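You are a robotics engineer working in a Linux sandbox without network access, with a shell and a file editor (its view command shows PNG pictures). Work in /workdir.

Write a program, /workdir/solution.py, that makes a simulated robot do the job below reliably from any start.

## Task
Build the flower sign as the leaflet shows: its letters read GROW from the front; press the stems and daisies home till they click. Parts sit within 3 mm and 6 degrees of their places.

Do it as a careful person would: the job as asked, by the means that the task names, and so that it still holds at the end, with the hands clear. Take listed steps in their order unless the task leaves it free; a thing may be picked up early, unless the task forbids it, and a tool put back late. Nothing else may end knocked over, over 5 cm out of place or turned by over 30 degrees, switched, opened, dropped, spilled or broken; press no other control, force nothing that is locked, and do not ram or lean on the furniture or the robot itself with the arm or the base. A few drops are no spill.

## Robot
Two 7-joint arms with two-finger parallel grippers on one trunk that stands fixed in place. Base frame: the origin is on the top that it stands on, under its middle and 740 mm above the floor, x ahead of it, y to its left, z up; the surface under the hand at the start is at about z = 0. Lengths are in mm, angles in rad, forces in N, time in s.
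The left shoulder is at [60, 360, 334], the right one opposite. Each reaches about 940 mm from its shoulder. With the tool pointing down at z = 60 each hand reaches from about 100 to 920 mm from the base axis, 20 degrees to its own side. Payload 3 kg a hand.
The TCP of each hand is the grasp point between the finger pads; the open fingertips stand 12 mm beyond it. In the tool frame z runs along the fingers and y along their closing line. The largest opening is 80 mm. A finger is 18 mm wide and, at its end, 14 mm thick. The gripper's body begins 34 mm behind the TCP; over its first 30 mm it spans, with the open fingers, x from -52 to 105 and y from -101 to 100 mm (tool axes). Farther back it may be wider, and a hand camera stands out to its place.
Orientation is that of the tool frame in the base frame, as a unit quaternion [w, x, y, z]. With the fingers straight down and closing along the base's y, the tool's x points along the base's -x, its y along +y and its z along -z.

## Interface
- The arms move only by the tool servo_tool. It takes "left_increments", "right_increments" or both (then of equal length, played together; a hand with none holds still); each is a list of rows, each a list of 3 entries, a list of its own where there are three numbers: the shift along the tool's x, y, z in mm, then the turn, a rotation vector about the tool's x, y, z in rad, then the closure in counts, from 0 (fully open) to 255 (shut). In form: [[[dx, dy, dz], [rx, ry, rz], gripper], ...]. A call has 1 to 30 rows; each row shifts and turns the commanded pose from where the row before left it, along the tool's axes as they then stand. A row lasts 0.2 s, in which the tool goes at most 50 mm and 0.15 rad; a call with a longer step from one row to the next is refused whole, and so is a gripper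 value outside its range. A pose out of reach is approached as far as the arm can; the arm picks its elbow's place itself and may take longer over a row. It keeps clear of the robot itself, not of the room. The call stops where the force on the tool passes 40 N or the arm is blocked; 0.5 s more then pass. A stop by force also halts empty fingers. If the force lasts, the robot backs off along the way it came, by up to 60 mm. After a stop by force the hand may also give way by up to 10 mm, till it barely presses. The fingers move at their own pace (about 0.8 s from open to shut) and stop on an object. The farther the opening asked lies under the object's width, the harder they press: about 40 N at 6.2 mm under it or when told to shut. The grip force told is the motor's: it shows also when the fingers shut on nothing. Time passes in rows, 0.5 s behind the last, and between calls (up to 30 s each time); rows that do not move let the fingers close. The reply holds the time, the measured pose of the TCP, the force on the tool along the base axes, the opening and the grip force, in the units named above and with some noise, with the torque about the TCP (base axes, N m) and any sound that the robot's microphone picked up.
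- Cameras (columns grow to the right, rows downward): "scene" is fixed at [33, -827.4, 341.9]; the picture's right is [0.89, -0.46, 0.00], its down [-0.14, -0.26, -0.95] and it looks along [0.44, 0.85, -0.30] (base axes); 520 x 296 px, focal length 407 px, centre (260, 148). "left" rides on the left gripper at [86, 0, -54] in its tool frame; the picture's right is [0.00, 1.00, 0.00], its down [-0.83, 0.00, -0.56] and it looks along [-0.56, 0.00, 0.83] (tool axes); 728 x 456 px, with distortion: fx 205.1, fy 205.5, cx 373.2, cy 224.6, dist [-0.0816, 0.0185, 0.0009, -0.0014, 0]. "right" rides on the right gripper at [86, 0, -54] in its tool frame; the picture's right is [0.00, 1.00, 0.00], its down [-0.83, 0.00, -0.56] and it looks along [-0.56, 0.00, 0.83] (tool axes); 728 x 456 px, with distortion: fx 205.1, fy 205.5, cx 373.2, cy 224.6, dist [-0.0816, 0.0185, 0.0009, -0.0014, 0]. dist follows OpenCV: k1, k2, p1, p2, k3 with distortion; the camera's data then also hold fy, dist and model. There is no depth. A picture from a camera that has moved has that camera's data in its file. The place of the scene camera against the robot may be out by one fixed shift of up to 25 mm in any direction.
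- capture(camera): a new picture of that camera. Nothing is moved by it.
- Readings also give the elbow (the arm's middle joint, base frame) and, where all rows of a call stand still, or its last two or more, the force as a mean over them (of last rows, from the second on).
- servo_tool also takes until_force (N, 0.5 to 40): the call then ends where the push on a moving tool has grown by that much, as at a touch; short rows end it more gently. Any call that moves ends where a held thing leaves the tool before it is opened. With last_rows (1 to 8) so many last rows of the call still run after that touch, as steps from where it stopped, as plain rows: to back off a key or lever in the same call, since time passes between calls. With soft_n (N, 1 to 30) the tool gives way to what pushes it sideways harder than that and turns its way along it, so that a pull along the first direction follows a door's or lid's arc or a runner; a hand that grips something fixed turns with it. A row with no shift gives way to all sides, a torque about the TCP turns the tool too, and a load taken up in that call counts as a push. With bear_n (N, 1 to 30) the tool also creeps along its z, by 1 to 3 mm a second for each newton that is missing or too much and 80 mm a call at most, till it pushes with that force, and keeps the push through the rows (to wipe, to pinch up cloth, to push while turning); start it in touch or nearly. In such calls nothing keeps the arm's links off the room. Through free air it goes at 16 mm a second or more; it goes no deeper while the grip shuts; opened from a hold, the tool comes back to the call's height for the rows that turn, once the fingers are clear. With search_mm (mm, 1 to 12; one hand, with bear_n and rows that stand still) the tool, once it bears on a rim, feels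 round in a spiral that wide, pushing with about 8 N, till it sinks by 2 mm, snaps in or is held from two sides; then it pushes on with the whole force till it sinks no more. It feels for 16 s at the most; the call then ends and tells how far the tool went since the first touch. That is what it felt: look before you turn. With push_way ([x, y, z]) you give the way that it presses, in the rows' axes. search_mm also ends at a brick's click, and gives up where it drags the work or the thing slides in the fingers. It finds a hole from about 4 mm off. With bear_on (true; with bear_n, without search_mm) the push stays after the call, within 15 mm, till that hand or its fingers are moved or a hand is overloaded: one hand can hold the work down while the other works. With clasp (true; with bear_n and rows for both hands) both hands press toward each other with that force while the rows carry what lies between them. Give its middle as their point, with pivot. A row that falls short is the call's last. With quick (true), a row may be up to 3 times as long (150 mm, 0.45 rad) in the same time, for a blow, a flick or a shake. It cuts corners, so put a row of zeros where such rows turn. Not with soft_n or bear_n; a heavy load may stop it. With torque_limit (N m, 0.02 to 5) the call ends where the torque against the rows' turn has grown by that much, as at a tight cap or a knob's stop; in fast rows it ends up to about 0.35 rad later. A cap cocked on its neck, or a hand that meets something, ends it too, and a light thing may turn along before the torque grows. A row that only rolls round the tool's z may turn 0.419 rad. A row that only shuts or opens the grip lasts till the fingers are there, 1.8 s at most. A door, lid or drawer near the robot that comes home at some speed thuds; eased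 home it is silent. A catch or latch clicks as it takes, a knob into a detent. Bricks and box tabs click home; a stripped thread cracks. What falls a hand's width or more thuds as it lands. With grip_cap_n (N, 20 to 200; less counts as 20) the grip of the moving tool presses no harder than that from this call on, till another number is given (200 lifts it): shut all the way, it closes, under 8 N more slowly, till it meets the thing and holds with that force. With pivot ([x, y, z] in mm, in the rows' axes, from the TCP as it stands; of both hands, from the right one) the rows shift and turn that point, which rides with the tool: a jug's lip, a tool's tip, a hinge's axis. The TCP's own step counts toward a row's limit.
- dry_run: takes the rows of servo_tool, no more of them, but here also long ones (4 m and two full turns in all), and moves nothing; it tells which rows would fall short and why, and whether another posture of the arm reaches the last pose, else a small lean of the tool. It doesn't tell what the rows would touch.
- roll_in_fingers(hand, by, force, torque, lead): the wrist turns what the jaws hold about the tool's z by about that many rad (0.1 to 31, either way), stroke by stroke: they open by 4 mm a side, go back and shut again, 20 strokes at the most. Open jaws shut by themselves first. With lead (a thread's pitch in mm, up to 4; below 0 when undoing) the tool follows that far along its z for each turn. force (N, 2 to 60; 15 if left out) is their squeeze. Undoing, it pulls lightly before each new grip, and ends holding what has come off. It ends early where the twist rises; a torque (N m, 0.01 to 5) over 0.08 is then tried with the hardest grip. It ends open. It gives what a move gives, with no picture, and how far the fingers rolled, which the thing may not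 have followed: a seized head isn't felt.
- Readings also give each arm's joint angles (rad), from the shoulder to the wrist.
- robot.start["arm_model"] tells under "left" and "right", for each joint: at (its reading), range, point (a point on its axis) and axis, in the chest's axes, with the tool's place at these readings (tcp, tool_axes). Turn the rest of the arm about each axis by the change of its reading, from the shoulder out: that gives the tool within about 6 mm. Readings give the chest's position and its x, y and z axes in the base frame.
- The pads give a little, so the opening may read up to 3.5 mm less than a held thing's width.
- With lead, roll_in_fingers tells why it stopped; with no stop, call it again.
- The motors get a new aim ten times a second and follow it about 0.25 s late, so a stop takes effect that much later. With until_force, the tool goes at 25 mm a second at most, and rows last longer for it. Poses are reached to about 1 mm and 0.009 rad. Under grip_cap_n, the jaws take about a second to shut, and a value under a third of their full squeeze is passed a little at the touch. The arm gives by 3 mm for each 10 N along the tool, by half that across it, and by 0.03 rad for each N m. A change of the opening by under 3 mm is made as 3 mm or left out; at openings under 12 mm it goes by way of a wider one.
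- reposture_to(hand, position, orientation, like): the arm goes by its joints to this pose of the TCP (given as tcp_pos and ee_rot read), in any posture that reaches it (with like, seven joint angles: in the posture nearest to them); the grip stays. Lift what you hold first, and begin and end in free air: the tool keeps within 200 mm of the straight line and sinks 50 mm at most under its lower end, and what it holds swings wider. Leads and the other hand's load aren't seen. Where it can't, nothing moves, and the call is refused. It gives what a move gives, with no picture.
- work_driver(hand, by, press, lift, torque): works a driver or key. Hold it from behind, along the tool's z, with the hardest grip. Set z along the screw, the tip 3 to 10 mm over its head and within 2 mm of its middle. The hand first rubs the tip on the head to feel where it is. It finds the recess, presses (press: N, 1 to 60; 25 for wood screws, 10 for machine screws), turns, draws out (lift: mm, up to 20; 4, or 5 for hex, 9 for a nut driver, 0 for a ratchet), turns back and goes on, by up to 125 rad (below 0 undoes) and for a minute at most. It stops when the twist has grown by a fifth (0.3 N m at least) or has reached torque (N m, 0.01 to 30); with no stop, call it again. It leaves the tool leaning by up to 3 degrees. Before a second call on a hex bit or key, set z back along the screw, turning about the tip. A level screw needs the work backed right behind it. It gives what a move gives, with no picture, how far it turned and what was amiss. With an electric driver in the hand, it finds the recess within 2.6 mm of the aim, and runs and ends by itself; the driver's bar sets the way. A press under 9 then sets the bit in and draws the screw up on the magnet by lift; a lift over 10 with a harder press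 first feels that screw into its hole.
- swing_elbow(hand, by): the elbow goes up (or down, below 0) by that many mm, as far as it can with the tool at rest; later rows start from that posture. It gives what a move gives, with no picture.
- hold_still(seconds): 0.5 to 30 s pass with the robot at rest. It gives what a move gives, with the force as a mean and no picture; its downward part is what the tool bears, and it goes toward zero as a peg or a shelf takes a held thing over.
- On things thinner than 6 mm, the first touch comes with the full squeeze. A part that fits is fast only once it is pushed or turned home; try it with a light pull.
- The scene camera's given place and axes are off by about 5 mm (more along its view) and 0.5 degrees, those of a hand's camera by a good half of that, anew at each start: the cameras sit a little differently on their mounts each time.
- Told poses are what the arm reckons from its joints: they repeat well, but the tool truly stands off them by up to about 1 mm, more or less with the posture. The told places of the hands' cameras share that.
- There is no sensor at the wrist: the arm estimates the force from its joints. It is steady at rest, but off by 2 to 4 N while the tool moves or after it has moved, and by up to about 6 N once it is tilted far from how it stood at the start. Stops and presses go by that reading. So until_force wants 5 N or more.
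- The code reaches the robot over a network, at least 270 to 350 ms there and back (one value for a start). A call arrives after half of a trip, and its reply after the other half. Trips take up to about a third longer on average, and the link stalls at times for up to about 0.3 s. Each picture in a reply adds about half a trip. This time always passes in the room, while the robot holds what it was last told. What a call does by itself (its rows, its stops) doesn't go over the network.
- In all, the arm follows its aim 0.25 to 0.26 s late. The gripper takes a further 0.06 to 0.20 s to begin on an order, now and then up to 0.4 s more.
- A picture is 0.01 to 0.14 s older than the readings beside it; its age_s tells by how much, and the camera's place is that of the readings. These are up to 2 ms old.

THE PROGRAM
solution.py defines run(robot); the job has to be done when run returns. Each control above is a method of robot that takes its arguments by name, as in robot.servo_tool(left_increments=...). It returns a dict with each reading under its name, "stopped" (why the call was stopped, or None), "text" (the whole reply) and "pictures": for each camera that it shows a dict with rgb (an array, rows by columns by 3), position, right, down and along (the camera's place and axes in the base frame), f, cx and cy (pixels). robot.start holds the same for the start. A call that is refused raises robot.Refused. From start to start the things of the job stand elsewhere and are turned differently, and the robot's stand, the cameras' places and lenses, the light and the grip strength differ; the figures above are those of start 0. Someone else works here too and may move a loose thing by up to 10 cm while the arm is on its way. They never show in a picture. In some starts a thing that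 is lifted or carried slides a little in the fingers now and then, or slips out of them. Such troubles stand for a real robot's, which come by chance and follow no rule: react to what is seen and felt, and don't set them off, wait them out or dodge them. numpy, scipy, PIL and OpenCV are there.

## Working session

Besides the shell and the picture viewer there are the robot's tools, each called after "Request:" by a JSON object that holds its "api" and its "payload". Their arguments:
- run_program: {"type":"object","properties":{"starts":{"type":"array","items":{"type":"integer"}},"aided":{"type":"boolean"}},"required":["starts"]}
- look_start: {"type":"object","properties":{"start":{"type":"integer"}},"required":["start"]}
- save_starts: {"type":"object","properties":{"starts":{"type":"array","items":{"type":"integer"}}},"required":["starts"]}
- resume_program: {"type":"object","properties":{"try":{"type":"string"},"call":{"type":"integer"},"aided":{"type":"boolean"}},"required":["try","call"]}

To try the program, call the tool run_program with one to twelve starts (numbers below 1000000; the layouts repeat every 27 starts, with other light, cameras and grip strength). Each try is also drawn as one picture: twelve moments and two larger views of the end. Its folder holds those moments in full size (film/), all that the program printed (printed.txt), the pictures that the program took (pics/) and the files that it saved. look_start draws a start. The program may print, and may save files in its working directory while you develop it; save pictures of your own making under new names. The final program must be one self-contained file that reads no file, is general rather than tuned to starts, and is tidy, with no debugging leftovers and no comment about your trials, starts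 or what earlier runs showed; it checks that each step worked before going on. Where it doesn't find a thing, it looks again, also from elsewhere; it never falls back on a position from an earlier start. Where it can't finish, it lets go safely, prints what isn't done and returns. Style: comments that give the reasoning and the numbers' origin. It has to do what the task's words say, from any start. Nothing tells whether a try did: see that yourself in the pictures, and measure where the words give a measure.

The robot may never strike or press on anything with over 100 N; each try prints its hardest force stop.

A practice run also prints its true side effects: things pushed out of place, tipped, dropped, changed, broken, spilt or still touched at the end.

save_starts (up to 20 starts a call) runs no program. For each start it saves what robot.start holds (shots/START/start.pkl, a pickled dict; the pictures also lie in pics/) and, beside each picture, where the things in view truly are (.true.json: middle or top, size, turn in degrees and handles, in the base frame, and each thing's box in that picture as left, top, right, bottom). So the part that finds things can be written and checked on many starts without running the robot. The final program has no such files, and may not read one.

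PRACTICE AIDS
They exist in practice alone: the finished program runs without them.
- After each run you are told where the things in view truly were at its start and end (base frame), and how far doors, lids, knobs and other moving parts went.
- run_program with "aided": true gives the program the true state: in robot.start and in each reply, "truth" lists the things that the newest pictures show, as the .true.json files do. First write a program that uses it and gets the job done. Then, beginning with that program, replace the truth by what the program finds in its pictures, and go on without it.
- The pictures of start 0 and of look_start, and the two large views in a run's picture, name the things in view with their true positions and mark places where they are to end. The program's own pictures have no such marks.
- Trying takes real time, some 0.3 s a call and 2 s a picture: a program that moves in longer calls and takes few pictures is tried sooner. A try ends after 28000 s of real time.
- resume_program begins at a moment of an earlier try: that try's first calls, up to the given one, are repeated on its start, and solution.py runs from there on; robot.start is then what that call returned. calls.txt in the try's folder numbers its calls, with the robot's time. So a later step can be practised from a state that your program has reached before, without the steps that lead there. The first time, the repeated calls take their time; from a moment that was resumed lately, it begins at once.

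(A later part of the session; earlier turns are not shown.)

```bash
cd /workdir; ls; wc -l src/*; cat build.sh mk.sh
```

```text
C.pkl
__pycache__
bd.py
build.sh
cal0.pkl
cal0.py
cols.pkl
core.py
data.py
devlog.py
e1.py
e2.py
e3.py
e3lib.py
e4.py
e5.py
e6.py
e7.py
e8.py
e9.py
geo.py
guard.pkl
kin.py
lib0.py
mk.sh
mont.py
o1.txt
o2.txt
pics
r1.pkl
r2.pkl
runs
shots
sl.sh
solution.py
src
start0
t1.py
t10.py
t11.py
t12.py
t13.py
t14.py
t15.py
t16.py
t17.py
t18.py
t19.py
t2.py
t20.py
t21.py
t22.py
t23.py
t24.py
t25.py
t26.py
t27.py
t28.py
t29.py
t3.py
t4.py
t5.py
t6.py
t7.py
t8.py
t9.py
t_dbg.py
t_guard.py
t_guard2.py
t_guard3.py
t_guard4.py
t_guard5.py
t_ik.py
t_legs.py
t_ov.py
t_plan.py
t_reach.py
t_ref.py
tab.py
tab2.py
truthkit.py
v
   86 src/10_poses.py
   96 src/20_kinematics.py
  117 src/30_room.py
  115 src/35_shapes.py
  192 src/40_kit.py
  124 src/50_reach.py
  108 src/60_arm.py
  160 src/65_view.py
  154 src/70_fit.py
   76 src/72_search.py
  155 src/75_sight.py
  205 src/78_plan.py
  143 src/80_job.py
 1731 total
#!/bin/bash
# usage: build.sh [tail files]
cd /workdir; cat src/[0-9]*.py "$@" > solution.py; python3 -m py_compile solution.py && wc -l solution.py
#!/bin/bash
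cd /workdir; cat src/[0-9]*.py > core.py
```

```bash
cd /workdir; cat src/0* src/10_poses.py src/20_kinematics.py src/30_room.py 2>/dev/null
```

```text
import functools
import itertools
from collections import namedtuple

import cv2
import numpy as np
from scipy.optimize import least_squares
from scipy.sparse.csgraph import dijkstra
from scipy.spatial.transform import Rotation

SIDES = ("left", "right")
OTHER = {"left": "right", "right": "left"}


class Trouble(Exception):
    """A step did not work; its text says what was seen or felt."""


# --------------------------------------------------------------------------------------------
# Poses are 4 x 4 matrices, in mm and rad.
# --------------------------------------------------------------------------------------------

X, Y, Z = np.eye(3)
DOWN = np.diag([-1.0, 1.0, -1.0, 1.0])  # fingers straight down, closing along y


def shift(x=0.0, y=0.0, z=0.0):
    pose = np.eye(4)
    pose[:3, 3] = x, y, z
    return pose


def turn(vector):
    pose = np.eye(4)
    pose[:3, :3] = cv2.Rodrigues(np.asarray(vector, float))[0]
    return pose


def spins(count):
    return np.array([turn(2 * np.pi * i / count * Z) for i in range(count)])


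def inv(pose):
    return np.linalg.inv(pose)


def apply(pose, points):
    return np.asarray(points, float) @ pose[:3, :3].T + pose[:3, 3]


def turn_vector(pose):
    return Rotation.from_matrix(pose[..., :3, :3]).as_rotvec()


def heading(pose):
    return np.arctan2(pose[1, 0], pose[0, 0])


def on_table(x, y, yaw, z=0.0):
    return shift(x, y, z) @ turn(yaw * Z)


def dot(a, b):
    return np.einsum("...i,...i", a, b)


def norm(vectors):
    return np.sqrt(dot(vectors, vectors))


def unit(vectors):
    return vectors / np.maximum(norm(vectors), 1e-9)[..., None]


def between(a, b, part):
    """The pose that far along the straight way from a to b."""
    pose = a @ turn(part * turn_vector(inv(a) @ b))
    pose[:3, 3] = a[:3, 3] + part * (b[:3, 3] - a[:3, 3])
    return pose


def apart(a, b):
    """Distance and angle between two poses."""
    return norm(a[:3, 3] - b[:3, 3]), norm(turn_vector(inv(a) @ b))


# --------------------------------------------------------------------------------------------
# Kinematics. The joint axes in robot.start["arm_model"] are those of a Franka arm; these are its
# link lengths as modified Denavit-Hartenberg rows (a, d, sine of the twist).
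# --------------------------------------------------------------------------------------------

LINKS = [(0, 334, 0), (0, 0, -1), (0, 316, 1), (82.5, 0, 1), (-82.5, 384, -1), (0, 0, 1), (88, 0, 1)]
TOOL = shift(z=207) @ np.diag([-1.0, -1.0, 1.0, 1.0])
FOOT = {"left": shift(60, 360), "right": shift(60, -360)}
# Link angle = reading * SIGN + ZERO.
SIGN = {"left": np.array([-1.0, 1, -1, -1, -1, -1, -1]), "right": np.array([1.0, 1, 1, -1, 1, -1, 1])}
ZERO = np.array([0, 0, 0, 0, 0, np.pi, 0])
LOWEST = np.array([-2.862, -1.728, -2.862, 0.105, -2.862, -0.576, -3.648])
HIGHEST = np.array([2.862, 1.728, 2.862, 3.037, 2.862, 3.124, 2.077])
ROLLS = np.linspace(LOWEST[6] + 0.1, HIGHEST[6] - 0.1, 64)  # the spare freedom, in 5 degree steps


def link_frames(side, postures):
    """For each posture the frames of the foot, of the seven links and of the tool."""
    angles = np.atleast_2d(postures) * SIGN[side] + ZERO
    frames = np.empty((len(angles), 9, 4, 4))
    frames[:, 0] = FOOT[side]
    for i, (a, d, twist) in enumerate(LINKS):
        joint = np.tile(np.eye(4), (len(angles), 1, 1))
        joint[:, 0, 0] = joint[:, 1, 1] = np.cos(angles[:, i])
        joint[:, 1, 0] = np.sin(angles[:, i])
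        joint[:, 0, 1] = -joint[:, 1, 0]
        flat = 1 - abs(twist)
        link = np.array([[1, 0, 0, a], [0, flat, -twist, -twist * d], [0, twist, flat, flat * d], [0, 0, 0, 1]])
        frames[:, i + 1] = frames[:, i] @ link @ joint
    frames[:, 8] = frames[:, 7] @ TOOL
    return frames


def tool_pose(side, posture):
    return link_frames(side, posture)[0, 8]


def joint_room(postures):
    return np.minimum(postures - LOWEST, HIGHEST - postures)


def postures_for(side, poses):
    """All postures that reach the tool poses, and for each the number of its pose.

    With the last joint given, the wrist's middle is known; its distance from the shoulder gives
    the elbow's angle, and the wrist and the shoulder then have two solutions each.
    """
    flange = inv(FOOT[side] @ shift(z=LINKS[0][1])) @ np.asarray(poses) @ inv(TOOL)
    number = np.repeat(np.arange(len(flange)), len(ROLLS))
    t7 = np.tile(ROLLS * SIGN[side][6], len(flange))[:, None]
    x7, y7, z7, origin = np.moveaxis(flange[number, :3], 2, 0)
    x6, y6 = np.cos(t7) * x7 - np.sin(t7) * y7, -z7
    wrist = origin - 88 * x6
    upper, fore = np.hypot(316, 82.5), np.hypot(384, 82.5)
    found = []
    with np.errstate(invalid="ignore", divide="ignore"):
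        t4 = -np.arccos((dot(wrist, wrist) - upper ** 2 - fore ** 2) / (2 * upper * fore))[:, None]
        t4 -= np.arctan(82.5 / 316) + np.arctan(82.5 / 384)
        across = 316 * np.sin(t4) + 82.5 * np.cos(t4) - 82.5  # the wrist in the elbow's axes
        along = 316 * np.cos(t4) - 82.5 * np.sin(t4) + 384
        u, v = dot(wrist, x6)[:, None], dot(wrist, y6)[:, None]
        for wrist_way, shoulder_way in itertools.product((1, -1), repeat=2):
            t6 = np.arctan2(u, v) + wrist_way * np.arccos(along / np.hypot(u, v))
            x5, z5 = np.cos(t6) * x6 - np.sin(t6) * y6, np.sin(t6) * x6 + np.cos(t6) * y6
            x4 = (wrist - along * z5) / across
            t5 = np.arctan2(-dot(x5, np.cross(x4, z5)), dot(x5, x4))
            x3, z3 = np.cos(t4) * x4 - np.sin(t4) * z5, np.sin(t4) * x4 + np.cos(t4) * z5
            t2 = shoulder_way * np.arccos(z3[:, 2])
            t1 = np.arctan2(shoulder_way * z3[:, 1], shoulder_way * z3[:, 0])
            z2 = np.stack([-np.sin(t1), np.cos(t1), 0 * t1], axis=1)
            t3 = np.arctan2(dot(x3, z2), dot(x3, np.cross(z2, z3)))
            found.append(np.column_stack([t1, t2, t3, t4, t5, t6, t7]))
        postures = ((np.concatenate(found) - ZERO) * SIGN[side] - LOWEST) % (2 * np.pi) + LOWEST
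        good = np.all(joint_room(postures) > 0, axis=1)
    return postures[good], np.tile(number, 4)[good]


def follow(side, postures, poses):
    """Where the joints go when each tool is led to a nearby pose with the least joint motion.

    Returns the postures and whether each got there.
    """
    postures = np.array(postures)
    for _ in range(6):
        frames = link_frames(side, postures)
        tool = frames[:, 8]
        # 200 mm a radian makes turns and shifts count about alike.
        miss = np.hstack([(poses[..., :3, 3] - tool[:, :3, 3]) / 200,
                          turn_vector(poses[..., :3, :3] @ tool[:, :3, :3].transpose(0, 2, 1))])
        axes = frames[:, 1:8, :3, 2] * SIGN[side][:, None]
        rates = np.concatenate([np.cross(axes, tool[:, None, :3, 3] - frames[:, 1:8, :3, 3]) / 200, axes], axis=2)
        pull = np.linalg.solve(rates.transpose(0, 2, 1) @ rates + 1e-3 * np.eye(6), miss[..., None])
        postures += np.clip((rates @ pull)[..., 0], -0.3, 0.3)
    return postures, norm(miss) < 2e-3


# --------------------------------------------------------------------------------------------
# Clearances. A box is a pose whose axes are as long as its half sides; a ball is (x, y, z, r).
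# --------------------------------------------------------------------------------------------

FAR = 40.0  # gaps wider than this are not told apart


def boxes(*spans):
    """Boxes from their spans (x0, x1, y0, y1, z0, z1)."""
    spans = np.reshape(np.array(spans, float), (-1, 3, 2))
    return np.reshape([shift(*s.mean(axis=1)) @ np.diag([*(s[:, 1] - s[:, 0]) / 2, 1]) for s in spans], (-1, 4, 4))


def column(radius, height, count=4):
    """So many boxes that together make an upright prism with twice as many sides."""
    side = radius * np.tan(np.pi / 2 / count)
    return spins(2 * count)[:count] @ boxes((-radius, radius, -side, side, 0, height))


def ball_gaps(balls, solids):
    """Gaps (..., box, ball) between balls (..., ball, 4) and boxes (..., box, 4, 4)."""
    halves = norm(np.swapaxes(solids[..., :3, :3], -1, -2))[..., None, :]
    local = (balls[..., None, :, :3] - solids[..., None, :3, 3]) @ (solids[..., :3, :3] / halves)
    return norm(np.maximum(np.abs(local) - halves, 0)) - balls[..., None, :, 3]


def box_gaps(moving, fixed):
    """For each set of boxes in moving the least gap to the fixed ones, by separating axes."""
    hulls = np.concatenate([moving[..., :3, 3], norm(norm(moving[..., :3, :3]))[..., None]], axis=-1)
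    case, j, i = np.nonzero(ball_gaps(hulls, fixed) < FAR)
    a, b = moving[case, i, :3], fixed[j, :3]
    edges = np.concatenate([a[..., :3], b[..., :3]], axis=2)
    ways = unit(edges.transpose(0, 2, 1))
    axes = unit(np.concatenate([ways, np.cross(ways[:, :3, None], ways[:, None, 3:]).reshape(-1, 9, 3)], axis=1))
    gaps = np.abs(axes @ (a - b)[..., 3:])[..., 0] - np.abs(axes @ edges).sum(axis=2)
    least = np.full(len(moving), FAR)
    np.minimum.at(least, case, np.where(norm(axes) > 0.5, gaps, -np.inf).max(axis=1))
    return least


# The gripper in its tool frame, measured from the other hand's pictures: the body in two steps,
# the small box opposite the camera, the camera and its stalk.
PALM = boxes((-22, 22, -101, 101, -50, -34), (-30, 30, -101, 101, -110, -50), (-52, -28, -16, 16, -82, -46),
             (75, 111, -20, 20, -83, -48), (30, 75, -15, 15, -100, -72))
# Balls that cover the right arm's links, each in its link's frame: (link, x, y, z, r).
LIMBS = np.array([
    (0, 0, 0, 60, 75), (0, -60, 0, 60, 70), (0, 0, 0, 10, 78),
    (1, 0, -80, 0, 55), (1, 0, -30, 0, 60), (1, 0, 0, -60, 57), (1, 0, 0, -120, 57), (1, 0, 0, -170, 57),
    (2, 0, 0, 30, 60), (2, 0, 0, 80, 55), (2, 0, -60, 20, 57), (2, 0, -120, 0, 57), (2, 0, -170, 0, 57),
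    (3, 0, 0, -60, 50), (3, 0, 0, -100, 57), (3, 82, 60, 0, 52), (3, 82, 20, 0, 55),
    (4, 0, 0, 20, 55), (4, 0, 0, 60, 52), (4, -82, 95, 0, 57), (4, -82, 60, 0, 55),
    (5, 0, 55, 0, 55), (5, 0, 75, 0, 50), (5, 0, 0, -220, 57), (5, 0, 50, -180, 50), (5, 0, 80, -140, 30),
    (5, 0, 88, -95, 30), (5, 0, 95, -50, 30),
    (6, 0, 0, 10, 48), (6, 88, 30, 0, 48), (6, 88, -10, 0, 48),
    (7, 0, 0, 70, 44), (7, 0, -40, 70, 25), (7, 0, -70, 70, 22)], float)
LINK = LIMBS[:, 0].astype(int)
# The left arm is the mirror image: that flips z in links 2, 4 and 6, and y in the others.
MIRROR = {"right": 1.0, "left": np.where(np.isin(LINK, (2, 4, 6))[:, None], [1, 1, -1], [1, -1, 1])}
FEET = np.concatenate([FOOT[side] @ boxes((-160, 20, -100, 100, 0, 40), (-130, 0, -75, 75, 40, 125)) for side in SIDES])
# The robot keeps its hands out of a drum round each foot; dry runs show how large it is.
GUARDS = np.concatenate([FOOT[side] @ column(96, 144, 8) for side in SIDES])
# What never moves: the table, and the mast between the arms with its foot, its plate and its
# pole, which leans back by 0.225 rad.
FIXED = np.concatenate([boxes((-1500, 1500, -1500, 1500, -100, 0), (-125, 73, -26, 26, 92, 107)), column(48, 92),
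                        shift(-3, 0, 107) @ turn(-0.225 * Y) @ column(16, 800)])

# Least gaps asked for, in mm. The robot guards itself with a few mm, so the first is a bit more.
SELF_GAP, ARM_GAP, TRAVEL_GAP, WORK_GAP = 9.0, 15.0, 16.0, 1.5


def hand_boxes(opening):
    """The gripper at an opening. A finger is 14 mm thick at its end and 26 mm at its root."""
    y = opening / 2
    fingers = boxes((-10, 10, y, y + 16, -5, 12), (-10, 10, y, y + 26, -34, -5),
                    (-10, 10, -y - 16, -y, -5, 12), (-10, 10, -y - 26, -y, -34, -5))
    return np.concatenate([PALM, fingers])


def limb_balls(side, frames):
    frames = frames[:, LINK]
    middles = (frames[..., :3, :3] @ (LIMBS[:, 1:4] * MIRROR[side])[..., None])[..., 0] + frames[..., :3, 3]
    return np.concatenate([middles, np.broadcast_to(LIMBS[:, 4:], (len(frames), len(LIMBS), 1))], axis=2)


def gaps_between(balls, others):
    return norm(balls[..., :, None, :3] - others[..., None, :, :3]) - balls[..., :, None, 3] - others[..., None, :, 3]


class Room:
    """What one arm has to keep clear of: the things on the table and the rest of the robot."""

    def __init__(self, side, things, other_posture, other_hand):
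        self.side = side
        self.things = np.concatenate([FIXED, *things])
        frames = link_frames(OTHER[side], other_posture)
        self.balls = limb_balls(OTHER[side], frames)[0]
        self.solids = frames[0, 8] @ other_hand

    def hand_gap(self, poses, hand):
        """The gap from the hand's boxes to the things, at each tool pose."""
        return box_gaps(np.asarray(poses)[:, None] @ hand, self.things)

    def arm_slack(self, postures, hand):
        """By how much each posture keeps more than the least gaps, that of hand to things aside."""
        frames = link_frames(self.side, postures)
        balls, hand = limb_balls(self.side, frames), frames[:, 8, None] @ hand
        moving = balls[:, LINK >= 2]
        robot = [gaps_between(balls[:, LINK <= 2], balls[:, LINK >= 5]), gaps_between(moving, self.balls),
                 ball_gaps(balls[:, LINK <= 5], hand), ball_gaps(self.balls, hand), ball_gaps(moving, self.solids)]
        own = np.min([gaps.min(axis=(1, 2)) for gaps in robot] + [box_gaps(hand, np.concatenate([self.solids, GUARDS]))], axis=0)
        return np.minimum(own - SELF_GAP, ball_gaps(moving, self.things).min(axis=(1, 2)) - ARM_GAP)

    def travel_slack(self, postures, hand, extra=0.0):
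        poses = link_frames(self.side, postures)[:, 8]
        return np.minimum(self.arm_slack(postures, hand), self.hand_gap(poses, hand) - TRAVEL_GAP - extra)
```

```bash
cd /workdir; cat src/35_shapes.py src/40_kit.py
```

```text
# --------------------------------------------------------------------------------------------
# Shapes, for comparing with pictures. A loft is a row of rings of points, closed at both ends,
# with a colour for the first end, for each span between rings and for the last end.
# --------------------------------------------------------------------------------------------

# Colours as the logs of red / green and blue / green, against grey; read off pictures of the kit.
# Shade and glare move a colour toward grey, so it spreads along that way more than across it.
COLOURS = {"table": (-0.16, 0.22), "blue": (-0.29, 0.28), "green": (-0.37, -0.14), "leaf": (-0.47, -0.42),
           "pink": (0.37, 0.12), "purple": (0.25, 0.46), "yellow": (0.11, -0.58), "amber": (0.21, -0.82),
           "wood": (0.25, -0.28), "clay": (0.54, -0.30), "white": (0.01, -0.01), "dark": (0.24, -0.10)}
# The pictures blur colour more than brightness: what thin or small patches may be taken for.
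BLURS_INTO = {"leaf": {"green": 1.0, "yellow": 0.6}, "amber": {"yellow": 1.0, "wood": 0.6}, "clay": {"dark": 0.4, "pink": 0.3},
               "wood": {"yellow": 0.3, "clay": 0.3}}
COLOUR_NUMBER = {name: i for i, name in enumerate(COLOURS)}
HUES = unit(np.array(list(COLOURS.values()), np.float32))
DEPTHS = norm(np.array(list(COLOURS.values()), np.float32))
SPREAD_ALONG = np.where(np.array(list(COLOURS)) == "table", 0.05, 0.06 + 0.1 * DEPTHS).astype(np.float32)
SPREAD_ACROSS = np.where(np.isin(list(COLOURS), ("table", "blue")), 0.03, 0.045 + 0.03 * DEPTHS).astype(np.float32)
PROBES = 100


def loft(rings, *colours):
    return np.array(rings, float), list(colours) if len(colours) > 1 else list(colours) * (len(rings) + 1)


def moved(pose, body):
    return apply(pose, body[0]), body[1]


def lathe(profile, *colours, sides=32):
    """A round body from points (r, z)."""
    return loft([(spins(sides) @ [r, 0, z, 1])[:, :3] for r, z in profile], *colours)


def block(x0, x1, y0, y1, z0, z1, *colours):
    return loft([[(x0, y0, z), (x1, y0, z), (x1, y1, z), (x0, y1, z)] for z in (z0, z1)], *colours)


def stroke(sections, colour):
    """A letter's stroke from its sections, each an outer and an inner point (x, z, x, z)."""
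    y = LETTER_DEPTH / 2
    return loft([[(a, -y, b), (a, y, b), (c, y, d), (c, -y, d)] for a, b, c, d in sections], colour)


def bend(x, z, first, last):
    """Sections round a corner, from and to so many degrees: 20 mm outer radius, 16 mm of stroke."""
    return [(x + 20 * np.cos(a), z + 20 * np.sin(a), x + 4 * np.cos(a), z + 4 * np.sin(a))
            for a in np.radians(np.linspace(first, last, 7))]


class Shape:
    """Triangles, points along the edges that may show as lines, and probes spread over the skin.

    On an angular shape the light also brings out sharp edges between faces of one colour.
    """

    def __init__(self, *lofts, angular=False):
        self.angular = angular
        corners, faces, colours = [], [], []
        for rings, names in lofts:
            number = len(corners) + np.arange(rings[..., 0].size).reshape(rings.shape[:2])
            beside = np.roll(number, -1, axis=1)
            spans = [np.column_stack([np.full(len(number[0]) - 2, number[0, 0]), number[0, 2:], number[0, 1:-1]])]
            spans += [np.concatenate([np.column_stack([a, b, d]), np.column_stack([a, d, c])])
                      for a, b, c, d in zip(number, beside, number[1:], beside[1:])]
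            spans += [(spans[0] + number[-1, 0] - number[0, 0])[:, ::-1]]
            corners += list(rings.reshape(-1, 3))
            inside_out = np.linalg.det(np.array(corners)[np.concatenate(spans)]).sum() < 0
            for span, name in zip(spans, names):
                faces += list(span[:, ::-1] if inside_out else span)
                colours += [COLOUR_NUMBER[name]] * len(span)
        corners, faces = np.array(corners), np.array(faces)
        self.triangles = corners[faces]
        self.colours = np.array(colours)
        areas = np.cross(self.triangles[:, 1] - self.triangles[:, 0], self.triangles[:, 2] - self.triangles[:, 0]) / 2
        self.normals = unit(areas)
        self.middle = (corners.min(axis=0) + corners.max(axis=0)) / 2
        self.radius = norm(corners - self.middle).max()

        sides = np.sort(np.stack([faces, np.roll(faces, 1, axis=1)], axis=2).reshape(-1, 2), axis=1)
        order = np.lexsort(sides.T)
        ends, pairs = corners[sides[order[::2]]], order.reshape(-1, 2) // 3
        bent = (dot(*self.normals[pairs.T]) < 0.999) | np.not_equal(*self.colours[pairs.T])
        ends, pairs = ends[bent], pairs[bent]
        counts = np.ceil(norm(ends[:, 1] - ends[:, 0]) / max(1.0, self.radius / 100) + 1e-6).astype(int)
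        self.line_faces = np.repeat(pairs, counts, axis=0)
        self.line_steps = np.repeat((ends[:, 1] - ends[:, 0]) / counts[:, None], counts, axis=0)
        along = np.concatenate([np.arange(count) + 0.5 for count in counts])[:, None]
        self.line_points = np.repeat(ends[:, 0], counts, axis=0) + along * self.line_steps

        share = np.cumsum(norm(areas))
        self.probe_faces = np.searchsorted(share, (np.arange(PROBES) + 0.5) / PROBES * share[-1])
        mix = np.random.default_rng(0).dirichlet(np.ones(3), PROBES)
        self.probes = (mix[:, None] @ self.triangles[self.probe_faces])[:, 0]

    def differ(self, a, b):
        """Whether the faces of these numbers look different."""
        return (self.colours[a] != self.colours[b]) | (self.angular & (dot(self.normals[a], self.normals[b]) < 0.6))

    def first_hits(self, eye, rays):
        """For each unit ray from the eye the face that it meets first (-1: none) and how far off."""
        facing = np.nonzero(dot(self.normals, eye - self.triangles[:, 0]) > 0)[0]
        spokes = (self.triangles[facing] - eye).astype(np.float32)
        walls = np.cross(spokes, np.roll(spokes, 1, axis=1))
        rays = rays.astype(np.float32)
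        inside = (rays @ walls[:, 0].T >= 0) & (rays @ walls[:, 1].T >= 0) & (rays @ walls[:, 2].T >= 0)
        ray, face = np.nonzero(inside)
        normals = self.normals[facing[face]]
        far = dot(spokes[face, 0], normals) / np.minimum(dot(rays[ray], normals), -1e-9)
        order = np.argsort(-far)  # so that the nearest is written last
        hits, ranges = np.full(len(rays), -1), np.full(len(rays), np.inf)
        hits[ray[order]], ranges[ray[order]] = facing[face[order]], far[order]
        return hits, ranges


# --------------------------------------------------------------------------------------------
# The kit, measured from calibrated pictures. Every frame has z up and its origin at the bottom
# middle (of a letter's body, not its tenons). On plinth and letters x runs the way GROW reads.
# --------------------------------------------------------------------------------------------

PLINTH_TOP = 28.0
STEM_FOOT = 13.0  # height of the floor of a stem's hole
STEM_RADIUS, TIP_RADIUS, TIP_LENGTH = 4.0, 3.0, 8.0
TENON = 11.0
LETTER_HEIGHT, LETTER_DEPTH = 75.0, 18.0
POT_HEIGHT = 28.0
HOLDER_TOP, HOLDER_PLATE = 21.0, 8.0  # the heights at which letters and stems stand in their holders

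# A grasp: the tool's pose in the part's frame, the part's width there, and how awkward it is.
Grasp = namedtuple("Grasp", "pose width cost")


def grasps_at(point, width, leans, cost=0.0, spin=0.0, short=0.0):
    """Grasps from above that close along y and lean by so many degrees, the camera's side up.

    Where a part lies on the table the TCP stops short of the point, for the fingertips' sake.
    """
    return [Grasp(shift(*point) @ turn(spin * Z) @ turn(np.radians(lean) * Y) @ DOWN @ shift(z=-short), width, cost)
            for lean in leans]


class Thing:
    """Something on the table, with the boxes that hold it and its pose once that is known.

    Its twins are turns that change its looks only in the details; its rests are the ways it can
    stand or lie, each free to be shifted and turned on the table.
    """

    def __init__(self, name, solids, shape, twins=spins(1)):
        self.name, self.solids, self.shape, self.twins = name, solids, shape, twins
        self.rests = [np.eye(4)]
        self.pose = None
        self.last_place = None  # where it was when it was lost from sight

    def middle(self):
        return apply(self.pose, self.shape.middle)

    def lose(self):
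        if self.pose is not None:
            self.last_place, self.pose = self.middle(), None

    def tipped(self, *turns):
        """Rests on the table after these turns, each given in degrees."""
        poses = [turn(np.radians(degrees)) for degrees in turns]
        return [shift(z=-apply(pose, self.shape.triangles)[..., 2].min()) @ pose for pose in poses]


class Part(Thing):
    """A thing to fit. Its seat is its place in the plinth's frame; spins leave it looking the same."""

    def __init__(self, name, kind, solids, shape, seat, grasps, spin_count, entry):
        super().__init__(name, solids, shape)
        self.kind, self.seat, self.grasps, self.spins = kind, seat, grasps, spins(spin_count)
        self.entry = entry  # how far over its seat the part first meets what it goes into or onto
        self.fitted = False
        self.inspected = False  # whether it was seen from near and from two sides since it was found

    def is_upright(self):
        return self.pose[2, 2] > np.cos(0.15)

    def levelled(self, pose):
        """A round part that is tipped, spun so that its y axis is level for the fingers."""
        if self.kind == "letter" or abs(pose[2, 2]) > np.cos(0.15):
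            return pose
        return pose @ turn(np.arctan2(pose[2, 1], pose[2, 0]) * Z)


# For each letter: its middle on the plinth, its half width, its colour, its tenons' middles and
# half length, and its strokes.
RING = bend(9, 55, 0, 90) + bend(-9, 55, 90, 180) + bend(-9, 20, 180, 270) + bend(9, 20, 270, 360)
LETTERS = {
    "G": (-108.0, 29.0, "green", [0], 10, [[(29, 51, 13, 51)] + RING + [(29, 42, 13, 42)], [(0, 27, 0, 42), (14, 27, 14, 42)]]),
    "R": (-40.5, 27.5, "pink", [-19.5, 19.5], 6,
          [[(-27.5, 0, -12, 0), (-27.5, 75, -12, 75)], [(27.5, 0, 10, 0), (15, 31, -3, 31)],
           [(-13, 75, -13, 59)] + bend(7.5, 55, 90, 0) + bend(7.5, 47, 0, -90) + [(-13, 27, -13, 43)]]),
    "O": (28.0, 29.0, "yellow", [0], 10, [RING + RING[:1]]),
    "W": (103.0, 37.5, "blue", [-17, 17], 6,
          [np.array(sections) * [way, 1, way, 1] for way in (1, -1)
           for sections in ([(25, 0, 9, 0), (37.5, 75, 22, 75)], [(25, 0, 9, 0), (8.5, 52, -8.5, 52)])])}


def letter(name):
    x, half_width, colour, tenons, half_tenon, strokes = LETTERS[name]
    symmetric = name in "OW"
    # The pads lie on its faces at the top or at a shoulder, or else on its narrow sides, which
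    # lets the hand lean the other way and takes a letter that lies flat.
    top, shoulder, waist, width = (46, (29, 0, 65), 42, 68) if name == "W" else (66, (19, 0, 60), 50, 2 * half_width)
    grasps = []
    for spin in [0] if symmetric else [0, np.pi]:
        grasps += grasps_at((0, 0, top), LETTER_DEPTH, (0, 12, -12, 24, -24, 35, -35, 45, 55), 0.0, spin)
        grasps += grasps_at(apply(turn(spin * Z), shoulder), LETTER_DEPTH, (0, 15, 30, 45, 60, 75, 90), 0.4, spin)
        grasps += grasps_at(apply(turn((spin + np.pi) * Z), shoulder), LETTER_DEPTH, (0, -15, -30, -45), 0.4, spin)
        grasps += grasps_at((0, 0, waist), width, () if name == "W" else (0, 15, -15, 30, -30, 45), 0.8, spin + np.pi / 2)
        for lean, short in ((55, 12), (70, 9)):
            grasps += grasps_at((0, 0, waist), width, (lean,), 1.0, spin + np.pi / 2, short)
    shape = Shape(*[stroke(sections, colour) for sections in strokes],
                  *[block(t - half_tenon, t + half_tenon, -4.5, 4.5, -TENON, 0, "wood") for t in tenons], angular=True)
    solids = boxes((-half_width, half_width, -9, 9, -TENON, LETTER_HEIGHT))
    part = Part(name, "letter", solids, shape, shift(x, 0, PLINTH_TOP), grasps, 2 if symmetric else 1, TENON)
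    part.twins = spins(1 if symmetric else 2)
    part.rests = [shift(z=HOLDER_TOP)] + part.tipped(90 * X, -90 * X, 90 * Y, -90 * Y, 180 * X)
    return part


def stem(name, x, length):
    # 20 mm under the top the pads are on the green part, and the palm is 14 mm over the tip.
    grasps = grasps_at((0, 0, length - 20), 2 * STEM_RADIUS, range(-30, 61, 15))
    grasps += grasps_at((0, 0, length - 20), 2 * STEM_RADIUS, (90,), 1.0, short=9.8)
    neck = length - TIP_LENGTH
    shape = Shape(lathe([(STEM_RADIUS, 0), (STEM_RADIUS, neck), (TIP_RADIUS, neck), (TIP_RADIUS, length)],
                        "leaf", "leaf", "leaf", "wood", "wood", sides=16))
    part = Part(name, "stem", boxes((-4, 4, -4, 4, 0, length)), shape, shift(x, 0, STEM_FOOT), grasps, 24,
                PLINTH_TOP - STEM_FOOT)
    part.length = length
    part.rests = [shift(z=HOLDER_PLATE)] + part.tipped(90 * X)
    return part


def pot(name, on):
    grasps = grasps_at((0, 0, 25), 35.0, (-15, 0, 15, 30)) + grasps_at((4.2, 0, 28.2), 35.0, (45, 60))
    shape = Shape(lathe([(11.5, 0), (15.3, 19), (17.2, 19), (17.5, POT_HEIGHT), (15, POT_HEIGHT), (5, POT_HEIGHT)],
                        "clay", "clay", "clay", "clay", "clay", "dark", "dark"))
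    part = Part(name, "pot", boxes((-17, 17, -17, 17, 0, POT_HEIGHT)), shape, shift(on.seat[0, 3], 0, PLINTH_TOP), grasps,
                24, STEM_FOOT + on.length - PLINTH_TOP)
    part.rests += part.tipped(78 * X, 180 * X)
    return part


def daisy(colour, on):
    grasps = grasps_at((0, 0, 15), 46.0, (0,)) + grasps_at((0, 0, 17), 46.0, (-15, 15, 30, 45))
    petal = lathe([(1.8, 4), (3.9, 10), (4.9, 15), (3.8, 19.9), (0.9, 23.4)], colour, sides=8)
    petal = moved(shift(z=14.1) @ np.diag([1, 1, 0.9, 1]) @ turn(np.pi / 2 * Y), petal)
    shape = Shape(lathe([(6.3, 0), (6.3, 11)], "leaf", sides=12), lathe([(6.1, 16.6), (4.9, 17.8), (2.4, 18.6)], "amber", sides=16),
                  *[moved(spin, petal) for spin in spins(10)])
    part = Part(colour + " daisy", "daisy", boxes((-22, 22, -22, 22, 0, 18.5)), shape,
                on.seat @ shift(z=on.length - TIP_LENGTH), grasps, 20, TIP_LENGTH)
    part.twins = spins(30)[:3]
    part.rests += part.tipped(38 * X, 180 * X)
    return part


def plinth():
    top = PLINTH_TOP
    slots = [block(x + t - half - 0.5, x + t + half + 0.5, -4.85, 4.85, top, top + 0.02, "dark")
             for x, _, _, tenons, half, _ in LETTERS.values() for t in tenons]
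    holes = [moved(shift(x), lathe([(4.3, top), (4.3, top + 0.02)], "dark", sides=16)) for x in (-175, 175)]
    span = (-205, 205, -45, 45, 0, top)
    return Thing("plinth", boxes(span), Shape(block(*span, "wood"), *slots, *holes, angular=True), spins(2))


def letter_holder():
    """A board with two grooves for the tenons."""
    span = (-90, 90, -55, 55, 0, HOLDER_TOP)
    grooves = [block(-88, 88, y - 5.3, y + 5.3, HOLDER_TOP, HOLDER_TOP + 0.02, "dark") for y in (-35, 35)]
    return Thing("letter holder", boxes(span), Shape(block(*span, "wood"), *grooves, angular=True))


def flower_holder():
    """A plate with a bar that has holes for the stems, and two pegs."""
    spans = [(-75, 75, -55, 25, 0, HOLDER_PLATE), (-75, 75, 25, 55, 0, 28),
             (-44.5, -39.5, -30.5, -25.5, 8, 28), (39.5, 44.5, -30.5, -25.5, 8, 28)]
    return Thing("flower holder", boxes(*spans), Shape(*[block(*span, "wood") for span in spans], angular=True), spins(2))


def leaflet():
    """Its board rises at 60 degrees to 265 mm; its stand is 40 mm deep behind that."""
    board = shift(y=-97) @ turn(np.radians(60) * X)
    solids = np.concatenate([board @ boxes((-210, 210, 0, 306, -30, 0)), boxes((-210, 210, 56, 97, 0, 265))])
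    return Thing("leaflet", solids, Shape(moved(board, block(-210, 210, 0, 306, -2, 0, "white"))))


class Kit:
    def __init__(self):
        self.plinth, self.leaflet = plinth(), leaflet()
        self.letter_holder, self.flower_holder = letter_holder(), flower_holder()
        self.letters = [letter(name) for name in LETTERS]
        self.stems = [stem("long stem", -175.0, 133.0), stem("short stem", 175.0, 98.0)]
        self.pots = [pot("pot for the long stem", self.stems[0]), pot("pot for the short stem", self.stems[1])]
        self.daisies = [daisy("white", self.stems[0]), daisy("purple", self.stems[1])]
        self.steps = [self.letters, self.stems, self.pots, self.daisies]  # in the leaflet's order
        self.parts = sum(self.steps, [])
        self.things = [self.plinth, self.letter_holder, self.flower_holder, self.leaflet] + self.parts

    def solids(self, but=()):
        return [thing.pose @ thing.solids for thing in self.things if thing.pose is not None and thing not in but]
```

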